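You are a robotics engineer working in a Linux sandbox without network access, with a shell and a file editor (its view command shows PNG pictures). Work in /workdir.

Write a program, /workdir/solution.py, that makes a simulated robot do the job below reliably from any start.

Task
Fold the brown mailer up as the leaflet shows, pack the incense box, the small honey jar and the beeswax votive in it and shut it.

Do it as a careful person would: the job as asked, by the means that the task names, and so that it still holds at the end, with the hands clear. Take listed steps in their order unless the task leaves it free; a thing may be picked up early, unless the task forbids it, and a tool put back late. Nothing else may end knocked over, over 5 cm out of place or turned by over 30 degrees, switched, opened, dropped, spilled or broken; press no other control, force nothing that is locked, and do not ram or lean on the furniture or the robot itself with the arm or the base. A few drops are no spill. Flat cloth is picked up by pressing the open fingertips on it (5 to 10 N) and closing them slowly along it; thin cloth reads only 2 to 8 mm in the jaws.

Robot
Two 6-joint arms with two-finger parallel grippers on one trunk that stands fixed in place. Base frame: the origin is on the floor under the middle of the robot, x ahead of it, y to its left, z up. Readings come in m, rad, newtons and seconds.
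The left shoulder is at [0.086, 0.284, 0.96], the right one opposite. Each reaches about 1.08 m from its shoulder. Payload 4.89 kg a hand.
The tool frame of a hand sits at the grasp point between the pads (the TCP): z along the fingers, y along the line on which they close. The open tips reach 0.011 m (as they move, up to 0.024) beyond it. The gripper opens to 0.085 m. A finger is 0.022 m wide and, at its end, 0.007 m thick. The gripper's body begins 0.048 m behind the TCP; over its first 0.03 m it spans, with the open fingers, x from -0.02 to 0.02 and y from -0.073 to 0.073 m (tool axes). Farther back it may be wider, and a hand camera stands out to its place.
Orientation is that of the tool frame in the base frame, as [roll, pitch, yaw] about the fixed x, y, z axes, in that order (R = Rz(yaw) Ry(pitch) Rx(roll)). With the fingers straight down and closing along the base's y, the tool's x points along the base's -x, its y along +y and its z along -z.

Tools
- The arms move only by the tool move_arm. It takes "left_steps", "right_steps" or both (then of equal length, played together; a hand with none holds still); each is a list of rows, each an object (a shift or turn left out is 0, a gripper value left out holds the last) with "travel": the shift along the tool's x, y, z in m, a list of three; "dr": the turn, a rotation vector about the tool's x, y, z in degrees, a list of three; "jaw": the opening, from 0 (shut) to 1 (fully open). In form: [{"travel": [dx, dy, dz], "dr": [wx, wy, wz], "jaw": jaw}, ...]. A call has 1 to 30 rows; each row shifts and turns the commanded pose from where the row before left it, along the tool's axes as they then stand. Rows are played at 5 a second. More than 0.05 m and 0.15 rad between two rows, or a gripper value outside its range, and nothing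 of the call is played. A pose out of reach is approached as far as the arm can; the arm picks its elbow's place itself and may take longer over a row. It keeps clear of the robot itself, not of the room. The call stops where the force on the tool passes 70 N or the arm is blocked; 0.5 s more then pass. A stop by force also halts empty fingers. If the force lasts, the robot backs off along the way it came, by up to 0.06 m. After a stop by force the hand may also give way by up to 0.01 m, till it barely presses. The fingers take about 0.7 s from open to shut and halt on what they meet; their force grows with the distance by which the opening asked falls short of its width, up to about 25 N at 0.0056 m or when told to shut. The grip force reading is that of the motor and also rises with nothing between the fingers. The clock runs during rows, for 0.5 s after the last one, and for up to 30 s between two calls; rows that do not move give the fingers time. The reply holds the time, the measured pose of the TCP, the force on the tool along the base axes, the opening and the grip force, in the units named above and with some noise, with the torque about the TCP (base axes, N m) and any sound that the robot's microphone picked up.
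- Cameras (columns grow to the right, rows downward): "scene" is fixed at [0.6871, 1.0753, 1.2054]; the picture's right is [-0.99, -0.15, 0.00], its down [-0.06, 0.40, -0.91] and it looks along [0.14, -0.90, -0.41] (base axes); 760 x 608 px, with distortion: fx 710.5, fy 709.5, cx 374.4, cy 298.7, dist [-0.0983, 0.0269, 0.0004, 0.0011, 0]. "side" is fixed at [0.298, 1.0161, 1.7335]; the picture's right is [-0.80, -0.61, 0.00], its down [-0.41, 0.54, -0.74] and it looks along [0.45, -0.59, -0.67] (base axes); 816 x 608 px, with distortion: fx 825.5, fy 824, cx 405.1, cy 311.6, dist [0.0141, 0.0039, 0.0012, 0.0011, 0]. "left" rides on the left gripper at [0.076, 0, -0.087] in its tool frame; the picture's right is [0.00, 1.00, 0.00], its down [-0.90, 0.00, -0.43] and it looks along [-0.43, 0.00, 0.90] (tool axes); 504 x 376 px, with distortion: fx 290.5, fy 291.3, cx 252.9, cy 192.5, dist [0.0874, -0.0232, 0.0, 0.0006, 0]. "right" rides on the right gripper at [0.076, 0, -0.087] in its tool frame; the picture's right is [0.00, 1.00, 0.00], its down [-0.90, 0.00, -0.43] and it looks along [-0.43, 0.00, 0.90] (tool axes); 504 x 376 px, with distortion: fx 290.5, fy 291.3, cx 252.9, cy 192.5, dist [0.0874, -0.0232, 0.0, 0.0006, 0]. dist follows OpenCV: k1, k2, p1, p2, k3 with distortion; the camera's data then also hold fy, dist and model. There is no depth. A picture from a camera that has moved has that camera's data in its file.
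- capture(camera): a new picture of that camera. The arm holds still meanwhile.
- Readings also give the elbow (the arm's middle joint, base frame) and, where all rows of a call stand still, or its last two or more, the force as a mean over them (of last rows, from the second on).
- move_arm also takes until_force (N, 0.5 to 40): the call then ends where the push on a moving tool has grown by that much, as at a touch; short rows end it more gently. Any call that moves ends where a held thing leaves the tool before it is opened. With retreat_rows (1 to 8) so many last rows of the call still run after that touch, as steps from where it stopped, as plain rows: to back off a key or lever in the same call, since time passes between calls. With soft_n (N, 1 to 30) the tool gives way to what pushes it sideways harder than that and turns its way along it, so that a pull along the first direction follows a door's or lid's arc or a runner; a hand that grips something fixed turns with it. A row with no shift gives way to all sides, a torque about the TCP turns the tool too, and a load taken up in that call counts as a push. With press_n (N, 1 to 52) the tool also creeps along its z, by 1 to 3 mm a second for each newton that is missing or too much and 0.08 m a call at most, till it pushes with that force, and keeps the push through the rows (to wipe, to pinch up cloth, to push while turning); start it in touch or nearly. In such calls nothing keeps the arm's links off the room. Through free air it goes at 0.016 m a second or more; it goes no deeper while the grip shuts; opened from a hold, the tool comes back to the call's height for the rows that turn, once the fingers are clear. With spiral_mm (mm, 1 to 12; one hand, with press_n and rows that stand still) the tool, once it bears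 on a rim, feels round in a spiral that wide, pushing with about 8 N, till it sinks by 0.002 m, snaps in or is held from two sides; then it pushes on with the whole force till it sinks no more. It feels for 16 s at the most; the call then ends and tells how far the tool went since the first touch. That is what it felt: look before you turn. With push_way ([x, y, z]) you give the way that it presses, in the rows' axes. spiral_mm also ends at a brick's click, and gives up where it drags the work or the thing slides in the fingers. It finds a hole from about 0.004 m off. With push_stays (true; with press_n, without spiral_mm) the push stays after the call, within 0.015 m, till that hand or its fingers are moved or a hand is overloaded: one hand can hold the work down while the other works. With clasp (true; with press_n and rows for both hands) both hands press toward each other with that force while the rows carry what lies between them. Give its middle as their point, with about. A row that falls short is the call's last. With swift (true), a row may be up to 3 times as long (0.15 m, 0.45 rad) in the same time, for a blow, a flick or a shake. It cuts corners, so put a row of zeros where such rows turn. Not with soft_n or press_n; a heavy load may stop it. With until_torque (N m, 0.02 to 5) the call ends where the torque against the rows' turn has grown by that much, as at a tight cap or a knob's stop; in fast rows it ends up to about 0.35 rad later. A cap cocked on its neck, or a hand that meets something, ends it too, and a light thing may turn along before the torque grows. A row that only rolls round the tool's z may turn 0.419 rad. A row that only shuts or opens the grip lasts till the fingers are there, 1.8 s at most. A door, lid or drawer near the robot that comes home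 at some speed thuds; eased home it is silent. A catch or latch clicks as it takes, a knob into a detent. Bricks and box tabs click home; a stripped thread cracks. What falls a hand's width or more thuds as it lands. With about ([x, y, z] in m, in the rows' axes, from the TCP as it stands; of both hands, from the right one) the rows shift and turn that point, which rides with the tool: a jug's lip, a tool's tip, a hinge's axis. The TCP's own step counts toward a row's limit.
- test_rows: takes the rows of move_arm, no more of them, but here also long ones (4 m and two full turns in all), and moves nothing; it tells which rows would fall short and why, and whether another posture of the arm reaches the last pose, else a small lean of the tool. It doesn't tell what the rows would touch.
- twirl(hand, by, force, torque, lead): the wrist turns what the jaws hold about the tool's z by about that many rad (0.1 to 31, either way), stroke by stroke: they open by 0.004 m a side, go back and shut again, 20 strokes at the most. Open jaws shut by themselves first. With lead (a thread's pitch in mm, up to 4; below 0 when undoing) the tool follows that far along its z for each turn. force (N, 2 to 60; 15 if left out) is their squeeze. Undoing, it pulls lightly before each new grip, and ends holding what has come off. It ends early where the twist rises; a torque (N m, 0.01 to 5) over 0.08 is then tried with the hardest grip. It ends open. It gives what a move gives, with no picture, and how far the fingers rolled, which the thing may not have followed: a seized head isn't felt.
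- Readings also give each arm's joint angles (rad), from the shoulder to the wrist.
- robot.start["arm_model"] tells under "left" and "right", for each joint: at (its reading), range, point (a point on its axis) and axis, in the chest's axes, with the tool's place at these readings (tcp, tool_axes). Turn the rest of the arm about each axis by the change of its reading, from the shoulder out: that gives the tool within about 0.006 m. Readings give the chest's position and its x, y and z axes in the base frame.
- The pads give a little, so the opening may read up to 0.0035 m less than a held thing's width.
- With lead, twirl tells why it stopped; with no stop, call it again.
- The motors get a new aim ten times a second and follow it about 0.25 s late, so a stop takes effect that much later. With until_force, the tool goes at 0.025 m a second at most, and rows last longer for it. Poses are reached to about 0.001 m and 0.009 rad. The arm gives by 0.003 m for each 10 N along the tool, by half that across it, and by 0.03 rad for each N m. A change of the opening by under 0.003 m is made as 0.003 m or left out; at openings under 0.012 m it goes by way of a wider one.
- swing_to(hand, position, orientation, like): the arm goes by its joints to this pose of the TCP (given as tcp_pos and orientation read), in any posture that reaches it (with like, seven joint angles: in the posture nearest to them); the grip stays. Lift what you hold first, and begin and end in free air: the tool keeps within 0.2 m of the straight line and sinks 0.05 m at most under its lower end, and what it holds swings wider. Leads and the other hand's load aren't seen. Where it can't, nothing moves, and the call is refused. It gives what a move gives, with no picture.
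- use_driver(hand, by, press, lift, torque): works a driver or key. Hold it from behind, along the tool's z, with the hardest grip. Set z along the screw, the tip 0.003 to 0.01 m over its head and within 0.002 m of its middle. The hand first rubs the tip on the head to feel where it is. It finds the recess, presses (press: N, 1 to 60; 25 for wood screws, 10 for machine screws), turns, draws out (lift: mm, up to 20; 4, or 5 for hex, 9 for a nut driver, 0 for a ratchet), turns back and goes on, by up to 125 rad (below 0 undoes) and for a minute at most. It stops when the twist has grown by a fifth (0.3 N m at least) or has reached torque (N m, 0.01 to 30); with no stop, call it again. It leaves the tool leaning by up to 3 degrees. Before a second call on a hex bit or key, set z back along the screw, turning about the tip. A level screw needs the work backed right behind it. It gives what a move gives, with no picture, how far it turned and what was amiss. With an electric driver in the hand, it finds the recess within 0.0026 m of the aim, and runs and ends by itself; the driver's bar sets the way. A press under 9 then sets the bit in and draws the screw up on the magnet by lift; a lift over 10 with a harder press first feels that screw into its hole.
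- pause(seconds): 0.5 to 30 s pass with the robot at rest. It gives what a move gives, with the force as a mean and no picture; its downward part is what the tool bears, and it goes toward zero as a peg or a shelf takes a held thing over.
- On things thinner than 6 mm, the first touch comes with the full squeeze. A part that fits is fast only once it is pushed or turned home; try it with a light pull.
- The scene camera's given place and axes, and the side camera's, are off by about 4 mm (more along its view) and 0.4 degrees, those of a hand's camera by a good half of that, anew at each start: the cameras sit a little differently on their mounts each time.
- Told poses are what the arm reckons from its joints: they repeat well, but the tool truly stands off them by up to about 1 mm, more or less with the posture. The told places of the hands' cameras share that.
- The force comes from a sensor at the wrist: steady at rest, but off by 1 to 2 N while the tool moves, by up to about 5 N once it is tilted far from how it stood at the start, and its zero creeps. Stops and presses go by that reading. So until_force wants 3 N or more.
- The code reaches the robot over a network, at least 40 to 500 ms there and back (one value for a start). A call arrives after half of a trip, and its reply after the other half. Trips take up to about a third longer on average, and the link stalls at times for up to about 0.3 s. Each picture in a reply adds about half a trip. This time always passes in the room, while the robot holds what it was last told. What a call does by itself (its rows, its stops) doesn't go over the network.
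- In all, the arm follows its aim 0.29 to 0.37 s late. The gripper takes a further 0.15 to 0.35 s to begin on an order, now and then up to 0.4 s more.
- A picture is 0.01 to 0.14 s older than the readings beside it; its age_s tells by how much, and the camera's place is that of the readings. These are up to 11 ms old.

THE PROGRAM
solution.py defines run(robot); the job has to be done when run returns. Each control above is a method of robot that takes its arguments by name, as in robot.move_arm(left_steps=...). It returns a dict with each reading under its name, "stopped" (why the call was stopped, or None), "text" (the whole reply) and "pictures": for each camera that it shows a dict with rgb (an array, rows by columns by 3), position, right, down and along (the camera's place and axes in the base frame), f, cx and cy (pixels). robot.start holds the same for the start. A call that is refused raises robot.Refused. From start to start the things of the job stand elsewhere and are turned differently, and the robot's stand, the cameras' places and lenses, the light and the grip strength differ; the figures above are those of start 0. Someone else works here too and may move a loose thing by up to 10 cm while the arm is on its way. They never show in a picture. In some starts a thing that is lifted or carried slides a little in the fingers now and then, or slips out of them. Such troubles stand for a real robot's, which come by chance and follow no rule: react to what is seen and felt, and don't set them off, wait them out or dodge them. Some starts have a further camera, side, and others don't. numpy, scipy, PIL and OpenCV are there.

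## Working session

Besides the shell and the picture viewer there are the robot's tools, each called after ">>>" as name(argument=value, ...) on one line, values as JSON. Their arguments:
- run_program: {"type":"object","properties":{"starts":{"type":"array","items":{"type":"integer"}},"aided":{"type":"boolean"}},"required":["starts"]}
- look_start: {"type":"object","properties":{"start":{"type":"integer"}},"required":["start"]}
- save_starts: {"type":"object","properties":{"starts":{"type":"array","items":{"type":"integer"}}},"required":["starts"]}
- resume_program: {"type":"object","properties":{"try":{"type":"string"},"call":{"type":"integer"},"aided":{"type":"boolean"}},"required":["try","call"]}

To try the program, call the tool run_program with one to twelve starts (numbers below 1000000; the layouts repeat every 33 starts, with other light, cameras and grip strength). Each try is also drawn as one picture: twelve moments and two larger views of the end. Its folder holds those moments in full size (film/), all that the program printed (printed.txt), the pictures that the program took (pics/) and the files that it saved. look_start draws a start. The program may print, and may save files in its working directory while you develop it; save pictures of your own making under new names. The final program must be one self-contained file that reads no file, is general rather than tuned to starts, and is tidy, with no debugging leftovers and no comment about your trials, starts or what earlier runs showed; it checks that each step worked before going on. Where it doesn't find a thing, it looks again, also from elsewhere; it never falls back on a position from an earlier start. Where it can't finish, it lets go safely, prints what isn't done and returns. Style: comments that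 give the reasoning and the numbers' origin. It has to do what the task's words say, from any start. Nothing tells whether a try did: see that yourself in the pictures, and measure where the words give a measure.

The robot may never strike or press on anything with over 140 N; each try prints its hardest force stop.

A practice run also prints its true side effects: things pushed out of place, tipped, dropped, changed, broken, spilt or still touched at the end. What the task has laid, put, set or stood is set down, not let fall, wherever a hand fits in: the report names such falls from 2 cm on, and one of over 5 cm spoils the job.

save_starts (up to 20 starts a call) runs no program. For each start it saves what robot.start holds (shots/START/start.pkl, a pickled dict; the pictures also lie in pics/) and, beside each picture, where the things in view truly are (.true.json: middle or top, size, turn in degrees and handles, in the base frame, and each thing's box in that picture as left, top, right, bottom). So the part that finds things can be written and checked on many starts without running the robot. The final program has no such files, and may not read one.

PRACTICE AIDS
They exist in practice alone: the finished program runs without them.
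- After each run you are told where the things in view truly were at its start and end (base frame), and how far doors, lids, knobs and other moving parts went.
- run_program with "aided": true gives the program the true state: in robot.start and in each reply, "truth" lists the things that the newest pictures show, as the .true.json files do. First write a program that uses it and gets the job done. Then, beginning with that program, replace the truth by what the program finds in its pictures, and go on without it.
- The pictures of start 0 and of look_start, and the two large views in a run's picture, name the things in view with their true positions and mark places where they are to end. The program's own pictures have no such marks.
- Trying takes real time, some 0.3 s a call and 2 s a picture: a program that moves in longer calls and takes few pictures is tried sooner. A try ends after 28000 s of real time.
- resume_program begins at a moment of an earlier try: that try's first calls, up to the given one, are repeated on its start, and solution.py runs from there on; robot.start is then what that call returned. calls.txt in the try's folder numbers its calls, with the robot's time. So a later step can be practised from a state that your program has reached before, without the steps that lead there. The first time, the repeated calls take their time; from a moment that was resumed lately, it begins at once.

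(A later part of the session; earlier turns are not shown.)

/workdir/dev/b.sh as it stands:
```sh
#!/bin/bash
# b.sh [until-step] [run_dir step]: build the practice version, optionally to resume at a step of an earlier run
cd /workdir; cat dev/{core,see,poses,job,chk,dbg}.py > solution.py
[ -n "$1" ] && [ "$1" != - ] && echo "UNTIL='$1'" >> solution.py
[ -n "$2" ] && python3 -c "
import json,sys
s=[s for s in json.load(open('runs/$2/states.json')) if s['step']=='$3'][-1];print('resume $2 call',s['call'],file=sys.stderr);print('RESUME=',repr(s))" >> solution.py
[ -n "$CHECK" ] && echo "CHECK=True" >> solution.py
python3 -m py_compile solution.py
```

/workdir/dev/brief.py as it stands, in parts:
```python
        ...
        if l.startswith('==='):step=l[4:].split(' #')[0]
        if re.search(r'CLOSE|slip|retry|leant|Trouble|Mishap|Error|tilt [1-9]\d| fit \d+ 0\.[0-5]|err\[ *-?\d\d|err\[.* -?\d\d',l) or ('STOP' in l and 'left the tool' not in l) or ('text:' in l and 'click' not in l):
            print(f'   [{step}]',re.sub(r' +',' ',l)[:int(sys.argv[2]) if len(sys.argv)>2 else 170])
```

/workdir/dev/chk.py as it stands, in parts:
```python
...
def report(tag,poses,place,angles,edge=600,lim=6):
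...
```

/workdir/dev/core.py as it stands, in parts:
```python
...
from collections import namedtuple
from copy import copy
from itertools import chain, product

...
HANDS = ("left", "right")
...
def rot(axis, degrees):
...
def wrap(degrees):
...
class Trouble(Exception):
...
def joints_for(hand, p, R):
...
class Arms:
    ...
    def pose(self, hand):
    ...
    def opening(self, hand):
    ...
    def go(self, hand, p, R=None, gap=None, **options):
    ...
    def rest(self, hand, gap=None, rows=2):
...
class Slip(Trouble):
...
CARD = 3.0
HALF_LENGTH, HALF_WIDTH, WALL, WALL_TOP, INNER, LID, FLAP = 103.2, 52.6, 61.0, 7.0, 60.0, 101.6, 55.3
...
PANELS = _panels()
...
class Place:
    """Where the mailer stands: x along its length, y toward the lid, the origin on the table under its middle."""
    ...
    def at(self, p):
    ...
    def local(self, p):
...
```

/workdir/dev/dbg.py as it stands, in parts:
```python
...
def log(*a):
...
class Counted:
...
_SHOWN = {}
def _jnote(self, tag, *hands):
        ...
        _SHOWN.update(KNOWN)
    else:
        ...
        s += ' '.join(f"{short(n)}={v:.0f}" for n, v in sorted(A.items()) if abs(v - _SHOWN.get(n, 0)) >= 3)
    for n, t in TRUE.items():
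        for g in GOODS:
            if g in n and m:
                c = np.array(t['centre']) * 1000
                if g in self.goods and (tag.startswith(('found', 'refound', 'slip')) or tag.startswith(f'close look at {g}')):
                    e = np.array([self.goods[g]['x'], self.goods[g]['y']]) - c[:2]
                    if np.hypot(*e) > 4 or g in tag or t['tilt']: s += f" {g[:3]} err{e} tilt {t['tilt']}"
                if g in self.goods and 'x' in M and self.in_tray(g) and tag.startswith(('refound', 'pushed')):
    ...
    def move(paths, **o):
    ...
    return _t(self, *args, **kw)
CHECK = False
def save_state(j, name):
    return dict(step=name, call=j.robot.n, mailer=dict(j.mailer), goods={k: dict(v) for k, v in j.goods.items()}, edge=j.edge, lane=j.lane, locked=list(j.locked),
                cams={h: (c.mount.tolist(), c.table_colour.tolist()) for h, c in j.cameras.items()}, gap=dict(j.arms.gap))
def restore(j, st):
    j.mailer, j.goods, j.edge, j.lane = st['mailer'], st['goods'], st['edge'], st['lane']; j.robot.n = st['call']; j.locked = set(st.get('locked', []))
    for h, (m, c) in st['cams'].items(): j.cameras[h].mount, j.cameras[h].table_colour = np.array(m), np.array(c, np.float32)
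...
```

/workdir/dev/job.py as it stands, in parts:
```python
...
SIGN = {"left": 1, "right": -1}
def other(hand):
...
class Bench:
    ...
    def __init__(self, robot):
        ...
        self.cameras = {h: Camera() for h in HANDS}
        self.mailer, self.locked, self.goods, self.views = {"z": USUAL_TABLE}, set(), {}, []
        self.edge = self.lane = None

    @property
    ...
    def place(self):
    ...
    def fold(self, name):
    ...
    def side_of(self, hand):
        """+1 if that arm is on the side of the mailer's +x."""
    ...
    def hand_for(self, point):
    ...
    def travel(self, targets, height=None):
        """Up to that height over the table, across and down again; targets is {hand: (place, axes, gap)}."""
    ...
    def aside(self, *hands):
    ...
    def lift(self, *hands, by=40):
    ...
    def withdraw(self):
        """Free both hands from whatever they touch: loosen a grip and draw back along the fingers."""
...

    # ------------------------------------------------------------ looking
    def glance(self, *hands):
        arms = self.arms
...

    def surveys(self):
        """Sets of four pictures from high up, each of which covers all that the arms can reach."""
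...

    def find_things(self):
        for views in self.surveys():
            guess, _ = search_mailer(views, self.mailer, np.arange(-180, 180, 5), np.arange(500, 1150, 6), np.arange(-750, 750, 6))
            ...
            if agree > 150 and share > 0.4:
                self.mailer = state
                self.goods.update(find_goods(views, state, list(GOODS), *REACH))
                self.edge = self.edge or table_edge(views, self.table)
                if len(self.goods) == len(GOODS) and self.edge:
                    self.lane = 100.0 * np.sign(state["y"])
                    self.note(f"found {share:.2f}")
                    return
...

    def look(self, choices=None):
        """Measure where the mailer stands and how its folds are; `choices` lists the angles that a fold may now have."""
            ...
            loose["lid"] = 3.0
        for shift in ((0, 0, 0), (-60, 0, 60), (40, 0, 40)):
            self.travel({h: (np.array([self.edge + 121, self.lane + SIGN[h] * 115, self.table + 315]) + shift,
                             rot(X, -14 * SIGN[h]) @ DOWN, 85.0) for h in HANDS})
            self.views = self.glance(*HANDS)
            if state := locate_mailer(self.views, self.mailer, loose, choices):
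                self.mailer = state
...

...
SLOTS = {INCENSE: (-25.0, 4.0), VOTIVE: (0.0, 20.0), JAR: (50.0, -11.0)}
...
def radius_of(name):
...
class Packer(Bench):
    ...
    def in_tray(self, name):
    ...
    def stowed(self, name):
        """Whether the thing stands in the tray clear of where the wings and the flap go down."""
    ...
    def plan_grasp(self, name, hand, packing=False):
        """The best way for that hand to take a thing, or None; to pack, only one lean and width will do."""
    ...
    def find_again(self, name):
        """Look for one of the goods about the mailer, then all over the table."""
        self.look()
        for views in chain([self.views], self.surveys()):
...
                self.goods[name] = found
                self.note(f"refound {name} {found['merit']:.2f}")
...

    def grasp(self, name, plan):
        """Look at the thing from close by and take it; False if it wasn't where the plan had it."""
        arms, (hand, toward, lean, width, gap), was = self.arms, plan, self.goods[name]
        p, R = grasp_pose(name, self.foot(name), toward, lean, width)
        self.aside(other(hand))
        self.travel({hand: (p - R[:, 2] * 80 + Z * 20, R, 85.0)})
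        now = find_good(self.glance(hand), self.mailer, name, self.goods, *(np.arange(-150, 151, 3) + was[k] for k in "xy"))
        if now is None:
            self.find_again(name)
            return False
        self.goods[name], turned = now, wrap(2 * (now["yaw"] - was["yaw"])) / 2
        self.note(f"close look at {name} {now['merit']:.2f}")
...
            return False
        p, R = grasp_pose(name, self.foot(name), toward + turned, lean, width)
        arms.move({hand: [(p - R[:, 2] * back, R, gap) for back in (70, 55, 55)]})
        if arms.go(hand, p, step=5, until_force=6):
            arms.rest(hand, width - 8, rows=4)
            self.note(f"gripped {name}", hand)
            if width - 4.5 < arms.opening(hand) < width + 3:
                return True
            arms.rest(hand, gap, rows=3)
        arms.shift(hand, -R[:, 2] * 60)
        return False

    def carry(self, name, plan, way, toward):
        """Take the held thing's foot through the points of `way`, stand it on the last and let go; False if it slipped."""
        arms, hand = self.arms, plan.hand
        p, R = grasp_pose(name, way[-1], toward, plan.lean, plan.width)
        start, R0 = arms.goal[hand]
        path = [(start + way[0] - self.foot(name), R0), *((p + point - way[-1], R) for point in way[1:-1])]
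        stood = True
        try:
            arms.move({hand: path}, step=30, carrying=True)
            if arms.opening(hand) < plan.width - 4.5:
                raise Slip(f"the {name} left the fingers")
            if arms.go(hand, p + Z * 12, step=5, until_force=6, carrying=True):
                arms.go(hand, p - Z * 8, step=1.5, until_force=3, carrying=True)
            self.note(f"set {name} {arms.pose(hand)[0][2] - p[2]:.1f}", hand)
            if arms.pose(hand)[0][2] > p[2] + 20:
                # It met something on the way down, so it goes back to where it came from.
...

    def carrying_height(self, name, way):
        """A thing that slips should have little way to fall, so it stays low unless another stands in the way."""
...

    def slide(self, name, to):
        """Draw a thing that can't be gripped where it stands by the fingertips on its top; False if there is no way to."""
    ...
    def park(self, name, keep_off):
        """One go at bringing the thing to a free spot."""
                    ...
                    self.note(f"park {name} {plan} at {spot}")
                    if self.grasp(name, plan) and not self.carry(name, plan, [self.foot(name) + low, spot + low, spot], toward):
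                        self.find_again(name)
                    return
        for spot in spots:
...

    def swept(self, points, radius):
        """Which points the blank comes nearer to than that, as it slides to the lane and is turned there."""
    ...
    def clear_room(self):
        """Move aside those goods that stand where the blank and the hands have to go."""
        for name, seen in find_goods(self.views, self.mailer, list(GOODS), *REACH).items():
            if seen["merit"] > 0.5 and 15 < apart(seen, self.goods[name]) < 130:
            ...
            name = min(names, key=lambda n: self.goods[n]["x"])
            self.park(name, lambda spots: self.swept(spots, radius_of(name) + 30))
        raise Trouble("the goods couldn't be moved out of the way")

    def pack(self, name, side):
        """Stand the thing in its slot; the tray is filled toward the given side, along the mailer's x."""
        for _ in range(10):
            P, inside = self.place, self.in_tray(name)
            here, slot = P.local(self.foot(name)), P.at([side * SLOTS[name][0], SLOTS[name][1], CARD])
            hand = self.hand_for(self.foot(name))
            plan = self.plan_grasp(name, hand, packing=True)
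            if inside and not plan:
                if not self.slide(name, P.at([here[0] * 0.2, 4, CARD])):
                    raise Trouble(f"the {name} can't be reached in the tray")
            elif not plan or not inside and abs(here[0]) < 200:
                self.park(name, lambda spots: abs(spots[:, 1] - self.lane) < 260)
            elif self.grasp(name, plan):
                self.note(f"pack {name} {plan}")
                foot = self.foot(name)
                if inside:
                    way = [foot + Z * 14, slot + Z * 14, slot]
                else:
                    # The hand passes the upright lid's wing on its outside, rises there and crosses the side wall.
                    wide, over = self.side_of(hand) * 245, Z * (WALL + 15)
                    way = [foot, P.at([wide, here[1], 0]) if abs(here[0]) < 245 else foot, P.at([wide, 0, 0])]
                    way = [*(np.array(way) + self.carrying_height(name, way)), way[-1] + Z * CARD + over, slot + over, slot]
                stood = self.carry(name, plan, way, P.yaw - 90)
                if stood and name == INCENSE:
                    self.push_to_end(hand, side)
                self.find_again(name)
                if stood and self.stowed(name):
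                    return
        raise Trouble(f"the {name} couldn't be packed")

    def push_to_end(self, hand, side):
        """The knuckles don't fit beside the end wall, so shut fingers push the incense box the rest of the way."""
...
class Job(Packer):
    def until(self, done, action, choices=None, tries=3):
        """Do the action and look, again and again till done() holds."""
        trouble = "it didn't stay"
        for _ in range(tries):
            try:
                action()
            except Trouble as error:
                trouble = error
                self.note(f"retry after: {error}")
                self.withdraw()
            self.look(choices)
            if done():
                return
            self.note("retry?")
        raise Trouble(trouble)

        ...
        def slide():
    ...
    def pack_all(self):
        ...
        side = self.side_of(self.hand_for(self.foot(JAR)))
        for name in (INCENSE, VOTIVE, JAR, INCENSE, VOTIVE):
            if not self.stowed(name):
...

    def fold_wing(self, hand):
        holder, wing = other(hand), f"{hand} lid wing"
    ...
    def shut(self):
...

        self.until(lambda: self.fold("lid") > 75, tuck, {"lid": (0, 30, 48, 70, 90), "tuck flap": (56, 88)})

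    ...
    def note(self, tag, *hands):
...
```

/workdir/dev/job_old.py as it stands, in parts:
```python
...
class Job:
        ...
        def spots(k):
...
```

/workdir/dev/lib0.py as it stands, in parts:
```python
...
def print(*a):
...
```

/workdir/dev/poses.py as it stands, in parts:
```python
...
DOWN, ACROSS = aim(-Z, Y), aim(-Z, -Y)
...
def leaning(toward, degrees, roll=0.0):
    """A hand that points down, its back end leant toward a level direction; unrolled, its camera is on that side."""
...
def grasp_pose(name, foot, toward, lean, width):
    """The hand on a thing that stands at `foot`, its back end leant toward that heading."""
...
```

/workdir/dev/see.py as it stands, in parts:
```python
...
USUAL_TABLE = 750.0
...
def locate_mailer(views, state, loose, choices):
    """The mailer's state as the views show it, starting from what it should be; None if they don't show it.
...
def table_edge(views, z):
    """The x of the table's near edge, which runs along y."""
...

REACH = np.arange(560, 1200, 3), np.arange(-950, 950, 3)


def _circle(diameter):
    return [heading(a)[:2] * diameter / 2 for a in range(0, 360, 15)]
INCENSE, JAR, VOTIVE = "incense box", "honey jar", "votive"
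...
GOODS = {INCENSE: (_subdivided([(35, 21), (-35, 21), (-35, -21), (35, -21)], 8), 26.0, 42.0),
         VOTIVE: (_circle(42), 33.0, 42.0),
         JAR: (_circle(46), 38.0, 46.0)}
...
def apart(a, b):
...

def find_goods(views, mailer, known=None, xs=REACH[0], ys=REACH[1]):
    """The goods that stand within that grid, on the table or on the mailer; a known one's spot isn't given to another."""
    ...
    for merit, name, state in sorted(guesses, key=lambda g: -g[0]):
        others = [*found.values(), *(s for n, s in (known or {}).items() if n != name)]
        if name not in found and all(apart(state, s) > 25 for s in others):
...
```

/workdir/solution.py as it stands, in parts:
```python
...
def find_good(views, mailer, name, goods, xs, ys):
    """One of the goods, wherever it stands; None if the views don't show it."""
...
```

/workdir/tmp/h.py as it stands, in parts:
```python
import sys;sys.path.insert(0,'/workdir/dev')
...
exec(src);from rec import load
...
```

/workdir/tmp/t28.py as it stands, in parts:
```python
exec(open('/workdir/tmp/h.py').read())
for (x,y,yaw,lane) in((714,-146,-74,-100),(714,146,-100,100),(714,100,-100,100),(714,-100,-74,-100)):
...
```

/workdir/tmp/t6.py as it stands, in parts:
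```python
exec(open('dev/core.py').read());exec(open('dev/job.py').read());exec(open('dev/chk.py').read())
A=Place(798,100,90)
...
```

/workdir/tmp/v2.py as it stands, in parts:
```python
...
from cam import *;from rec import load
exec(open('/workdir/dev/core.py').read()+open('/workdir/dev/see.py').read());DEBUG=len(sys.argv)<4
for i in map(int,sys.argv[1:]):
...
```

```bash
cd /workdir && python3 - <<'E'
s=open('dev/see.py').read()
s=s.replace('''def find_goods(views, mailer, known=None, xs=REACH[0], ys=REACH[1]):''','''def find_goods(views, mailer, known, xs, ys):''')
s=s.replace('''(known or {}).items()''','''known.items()''')
s=s.replace('''REACH = np.arange(560, 1200, 3), np.arange(-950, 950, 3)


''','')
open('dev/see.py','w').write(s)

s=open('dev/job.py').read()
def rep(a,b,n=1):
    global s
    assert s.count(a)==n,(a,s.count(a))
    s=s.replace(a,b)
rep('''        self.edge = self.lane = None
''','''        self.edge = self.lane = self.trouble = None
''')
rep('''    # ------------------------------------------------------------ looking
''','''    def attempt(self, action, *args):
        """Whether the action ran through; if not, the hands are drawn back and the reason is kept."""
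        try:
            action(*args)
            return True
        except Trouble as trouble:
            self.trouble = trouble
            self.note(f"retry after: {trouble}")
            self.withdraw()
            return False

    # ------------------------------------------------------------ looking
''')
rep('''    def find_things(self):
''','''    def watches(self):
        """Pairs of pictures of the lane, each from another spot."""
        for shift in ((0, 0, 0), (-60, 0, 60), (40, 0, 40)):
            self.travel({h: (np.array([self.edge + 121, self.lane + SIGN[h] * 115, self.table + 315]) + shift,
                             rot(X, -14 * SIGN[h]) @ DOWN, 85.0) for h in HANDS})
            self.views = self.glance(*HANDS)
            yield self.views

    def goods_in_view(self, known):
        return find_goods(self.views, self.mailer, known, np.arange(self.edge + 10, 1200, 3), np.arange(-950, 950, 3))

    def find_things(self):
''')
rep('''                self.mailer = state
                self.goods.update(find_goods(views, state, list(GOODS), *REACH))
                self.edge = self.edge or table_edge(views, self.table)
                if len(self.goods) == len(GOODS) and self.edge:
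                    self.lane = 100.0 * np.sign(state["y"])
''','''                self.mailer, self.edge = state, table_edge(views, state["z"]) or self.edge
                self.goods.update(self.goods_in_view({}) if self.edge else {})
                if len(self.goods) == len(GOODS):
                    self.lane = np.copysign(100.0, state["y"])
''')
rep('''        for shift in ((0, 0, 0), (-60, 0, 60), (40, 0, 40)):
            self.travel({h: (np.array([self.edge + 121, self.lane + SIGN[h] * 115, self.table + 315]) + shift,
                             rot(X, -14 * SIGN[h]) @ DOWN, 85.0) for h in HANDS})
            self.views = self.glance(*HANDS)
            if state := locate_mailer(self.views,''','''        for views in chain(self.watches(), self.surveys()):
            if state := locate_mailer(views,''')
rep('''        for views in chain([self.views], self.surveys()):
            if found := find_good(views, self.mailer, name, self.goods, *REACH):
''','''        for tried, _ in enumerate(chain([self.views], self.surveys())):
            # At the last, the others' places are in doubt as well.
            if found := self.goods_in_view(self.goods if tried < 3 else {}).get(name):
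''')
a=s.index('    def grasp(self'); b=s.index('    def carrying_height')
s=s[:a]+'''    def grasp(self, name, plan):
        """Look at the thing from close by and take it; False if it isn't where the plan had it."""
        arms, (hand, toward, lean, width, gap), was = self.arms, plan, self.goods[name]
        p, R = grasp_pose(name, self.foot(name), toward, lean, width)
        self.aside(other(hand))
        self.travel({hand: (p - R[:, 2] * 80 + Z * 20, R, gap if self.in_tray(name) else 85.0)})
        # From here the front wall hides part of what is in the tray, which has just been seen from above anyway.
        if not self.in_tray(name):
            now = find_goods(self.glance(hand), self.mailer, self.goods, *(np.arange(-150, 151, 3) + was[k] for k in "xy")).get(name)
            if now is None:
                raise Trouble(f"the {name} isn't where it was")
            self.goods[name], turned = now, wrap(2 * (now["yaw"] - was["yaw"])) / 2 * (name == INCENSE)
            self.note(f"close look at {name} {now['merit']:.2f}")
            if apart(now, was) > 9 or abs(turned) > 8:
                return False
            p, R = grasp_pose(name, self.foot(name), toward + turned, lean, width)
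        arms.move({hand: [(p - R[:, 2] * back, R, gap) for back in (70, 55, 55)]})
        if arms.go(hand, p, step=5, until_force=6):
            arms.rest(hand, width - 8, rows=4)
            self.note(f"gripped {name}", hand)
            if width - 4.5 < arms.opening(hand) < width + 3:
                return True
            arms.rest(hand, gap, rows=3)
        raise Trouble(f"the {name} didn't come between the fingers")

    def carry(self, name, plan, way, toward):
        """Take the held thing's foot through the points of `way`, stand it on the last and let go."""
        arms, hand = self.arms, plan.hand
        p, R = grasp_pose(name, way[-1], toward, plan.lean, plan.width)
        start, R0 = arms.goal[hand]
        path = [(start + way[0] - self.foot(name), R0), *((p + point - way[-1], R) for point in way[1:-1])]
        try:
            arms.move({hand: path}, step=30, carrying=True)
            if arms.opening(hand) < plan.width - 4.5:
                raise Slip(f"the {name} left the fingers")
            if arms.go(hand, p + Z * 12, step=5, until_force=6, carrying=True):
                arms.go(hand, p - Z * 8, step=1.5, until_force=3, carrying=True)
            self.note(f"set {name} {arms.pose(hand)[0][2] - p[2]:.1f}", hand)
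            if arms.pose(hand)[0][2] > p[2] + 14:
                raise Trouble(f"the {name} met something on the way down")
            self.goods[name].update(x=way[-1][0], y=way[-1][1], yaw=toward + 90 * (plan.width > 60))
        except Slip:
            self.note("slip")
            raise
        except Trouble:
            # Still held, it goes back the way it came and is stood where it was.
            reached = np.argmin([np.linalg.norm(point - arms.pose(hand)[0]) for point, _ in path])
            arms.move({hand: path[reached::-1]}, step=30)
            arms.go(hand, start - Z * 8, step=2.5, until_force=4)
            raise
        finally:
            arms.rest(hand, plan.width + 7, rows=4)
            self.lift(hand, by=50)

'''+s[b:]
rep('''                    if self.grasp(name, plan) and not self.carry(name, plan, [self.foot(name) + low, spot + low, spot], toward):
                        self.find_again(name)
''','''                    if self.grasp(name, plan):
                        self.carry(name, plan, [self.foot(name) + low, spot + low, spot], toward)
''')
rep('''        for name, seen in find_goods(self.views, self.mailer, list(GOODS), *REACH).items():''','''        for name, seen in self.goods_in_view(self.goods).items():''')
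rep('''            self.park(name, lambda spots: self.swept(spots, radius_of(name) + 30))
        raise Trouble("the goods couldn't be moved out of the way")''','''            if not self.attempt(self.park, name, lambda spots: self.swept(spots, radius_of(name) + 30)):
                self.find_again(name)
        raise Trouble(f"the goods couldn't be moved out of the way: {self.trouble}")''')
a=s.index('    def pack(self'); b=s.index('    def push_to_end')
s=s[:a]+'''    def pack(self, name, side):
        """One go at standing the thing in its slot; the tray is filled toward the given side, along the mailer's x."""
        P, inside = self.place, self.in_tray(name)
        here, slot = P.local(self.foot(name)), P.at([side * SLOTS[name][0], SLOTS[name][1], CARD])
        hand = self.hand_for(self.foot(name))
        plan = self.plan_grasp(name, hand, packing=True)
        if inside and not plan:
            if not self.slide(name, P.at([here[0] * 0.2, 4, CARD])):
                raise Trouble(f"the {name} can't be reached in the tray")
        elif not plan or not inside and abs(here[0]) < 200:
            self.park(name, lambda spots: abs(spots[:, 1] - self.lane) < 260)
        elif self.grasp(name, plan):
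            self.note(f"pack {name} {plan}")
            foot = self.foot(name)
            if inside:
                way = [foot + Z * 14, slot + Z * 14, slot]
            else:
                # The hand passes the upright lid's wing on its outside, rises there and crosses the side wall.
                wide, over = self.side_of(hand) * 245, Z * (WALL + 15)
                way = [foot, P.at([wide, here[1], 0]) if abs(here[0]) < 245 else foot, P.at([wide, 0, 0])]
                way = [*(np.array(way) + self.carrying_height(name, way)), way[-1] + Z * CARD + over, slot + over, slot]
            self.carry(name, plan, way, P.yaw - 90)
            if name == INCENSE:
                self.push_to_end(hand, side)
            self.find_again(name)
            self.packed.add(name)

'''+s[b:]
rep('''        trouble = "it didn't stay"
        for _ in range(tries):
            try:
                action()
            except Trouble as error:
                trouble = error
                self.note(f"retry after: {error}")
                self.withdraw()
            self.look(choices)
            if done():
                return
            self.note("retry?")
        raise Trouble(trouble)''','''        self.trouble = "it didn't stay as it was put"
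        for _ in range(tries):
            self.attempt(action)
            self.look(choices)
            if done():
                return
            self.note("again")
        raise Trouble(self.trouble)''')
a=s.index('        for name in (INCENSE, VOTIVE, JAR, INCENSE, VOTIVE):'); b=s.index('    def fold_wing')
s=s[:a]+'''        for _ in range(24):
            seen = self.goods_in_view(self.goods)
            self.goods.update({name: seen[name] for name in self.packed & seen.keys()})
            name = next((n for n in GOODS if n not in self.packed or not self.stowed(n)), None)
            if name is None:
                return
            self.packed.discard(name)
            if not self.attempt(self.pack, name, side):
                self.find_again(name)
        raise Trouble(f"the {name} couldn't be packed: {self.trouble}")

'''+s[b:]
rep('''        self.mailer, self.locked, self.goods, self.views = {"z": USUAL_TABLE}, set(), {}, []
''','''        self.mailer, self.locked, self.goods, self.packed, self.views = {"z": USUAL_TABLE}, set(), {}, set(), []
''')
rep('''        self.until(lambda: self.fold("lid") > 75, tuck,''','''        def down():
            # Seen from above, the side walls hide the lid's last 12 degrees; seen from low beside the box they don't.
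            self.travel({h: (self.place.origin + [0, SIGN[h] * 200, 190], leaning(Y * SIGN[h], 30), 85.0) for h in HANDS})
            state = locate_mailer(self.glance(*HANDS), self.mailer, {}, {"lid": (70, 80, 90)})
            self.note(f"low look {state and state['lid']}")
            self.aside(*HANDS)
            return state is not None and state["lid"] > 84

        self.until(lambda: self.fold("lid") > 65 and down(), tuck,''')
open('dev/job.py','w').write(s)
s=open('dev/dbg.py').read()
s=s.replace("locked=list(j.locked),","locked=list(j.locked), packed=list(j.packed),")
s=s.replace("j.locked = set(st.get('locked', []))","j.locked = set(st.get('locked', [])); j.packed = set(st.get('packed', []))")
open('dev/dbg.py','w').write(s)
E
cat > tmp/t30.py <<'E'
exec(open('/workdir/tmp/h.py').read())
P=Place(695,100,-90);A={n:90 for n in PANELS if n!='base'}
for lane in(100,-100):
  P=Place(695,lane,-90)
  ps={h:(P.origin+[0,SIGN[h]*200,190],leaning(Y*SIGN[h],30),85.0) for h in HANDS}
  report('low',ps,P,A);print([joints_for(h,*ps[h][:2]) for h in HANDS])
E
python3 tmp/t30.py; grep -n "REACH\|find_good\b" dev/job.py dev/see.py
```

```text
low: [l q=[ 1.6  2.   1.1 -1.8]]  [r q=[ 1.6  2.1  1.1 -1.5]]   hands 372
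[array([-0.2,  0.4,  1.6,  2. ,  1.1, -1.8]), array([ 0.1,  0.5,  1.6,  2.1,  1.1, -1.5])]
low: [l q=[ 1.6  2.1  1.1 -1.5]]  [r q=[ 1.6  2.   1.1 -1.8]]   hands 372
[array([ 0.1,  0.5,  1.6,  2.1,  1.1, -1.5]), array([-0.2,  0.4,  1.6,  2. ,  1.1, -1.8])]
```

```bash
cd /workdir && python3 - <<'E'
s=open('dev/job.py').read()
s=s.replace('''            arms.move({hand: path[reached::-1]}, step=30)
            arms.go(hand, start - Z * 8, step=2.5, until_force=4)
''','''            with suppress(Trouble):
                arms.move({hand: path[reached::-1]}, step=30)
            arms.go(hand, np.r_[arms.goal[hand][0][:2], start[2] - 8], step=2.5, until_force=4)
''')
open('dev/job.py','w').write(s)
s=open('dev/core.py').read()
s=s.replace("from copy import copy\n","from contextlib import suppress\nfrom copy import copy\n")
open('dev/core.py','w').write(s)
s=open('dev/dbg.py').read()
s=s.replace('''CHECK = False
''','''CHECK = False; INJECT = 0; _DROPPED = {}
def _carry(self, name, plan, way, toward, _c=Job.carry):
    a = self.arms; rng = np.random.default_rng(int(a.read['clock'] * 1000))
    if _DROPPED.get(name, 0) < INJECT and len(way) > 3:
        _DROPPED[name] = _DROPPED.get(name, 0) + 1
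        def move(paths, **o):
            del a.move
            hand, path = next(iter(paths.items()))
            rows = a.rows({hand: path + [(path[-1][0] - Z * 30, path[-1][1])]}, 15)[hand]
            high = [i for i, r in enumerate(rows) if r[0][2] > self.table + 70]; k = rng.choice(high)
            a.move({hand: rows[k::-2][::-1]}, step=31); p, R, g = rows[k]
            log(f'   INJECT drop {name} at {self.place.local(p).round()}')
            a.move({hand: [(p, R, a.opening(hand) + 3.5)] * 4 + [(p, R, g)] * 2})
            raise Slip('injected')
        a.move = move
    return _c(self, name, plan, way, toward)
Job.carry = _carry
''')
s=s.replace("if np.hypot(*e) > 4 or g in tag or t['tilt']: s +=","if np.hypot(*e) > 4 or g in tag or t['tilt']: s +=")
s=s.replace("""    for n, t in TRUE.items():
        for g in GOODS:
            if g in n and m:
                c = np.array(t['centre']) * 1000
""","""    for n, t in TRUE.items():
        for g in GOODS:
            if g in n and m:
                c = np.array(t['centre']) * 1000
                if tag.startswith('look') and g in _DROPPED and (t['tilt'] or np.abs(_SHOWN.get(g + 'w', 0) - c).max() > 3):
                    s += f" TRUE {g[:3]} {Place(m['centre'][0] * 1000, m['centre'][1] * 1000, m['yaw']).local(c).round()} yaw {wrap(t['yaw'] - m['yaw']):.0f} tilt {t['tilt']}"; _SHOWN[g + 'w'] = c
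""")
open('dev/dbg.py','w').write(s)
s=open('dev/b.sh').read()
s=s.replace('python3 -m py_compile','[ -n "$INJECT" ] && echo "INJECT=$INJECT" >> solution.py\npython3 -m py_compile')
open('dev/b.sh','w').write(s)
s=open('dev/brief.py').read()
s=s.replace("CLOSE|slip|","CLOSE|INJECT|TRUE|low look|^slide|slip|")
open('dev/brief.py','w').write(s)
E
INJECT=1 dev/b.sh
```

```text
(no output)
```

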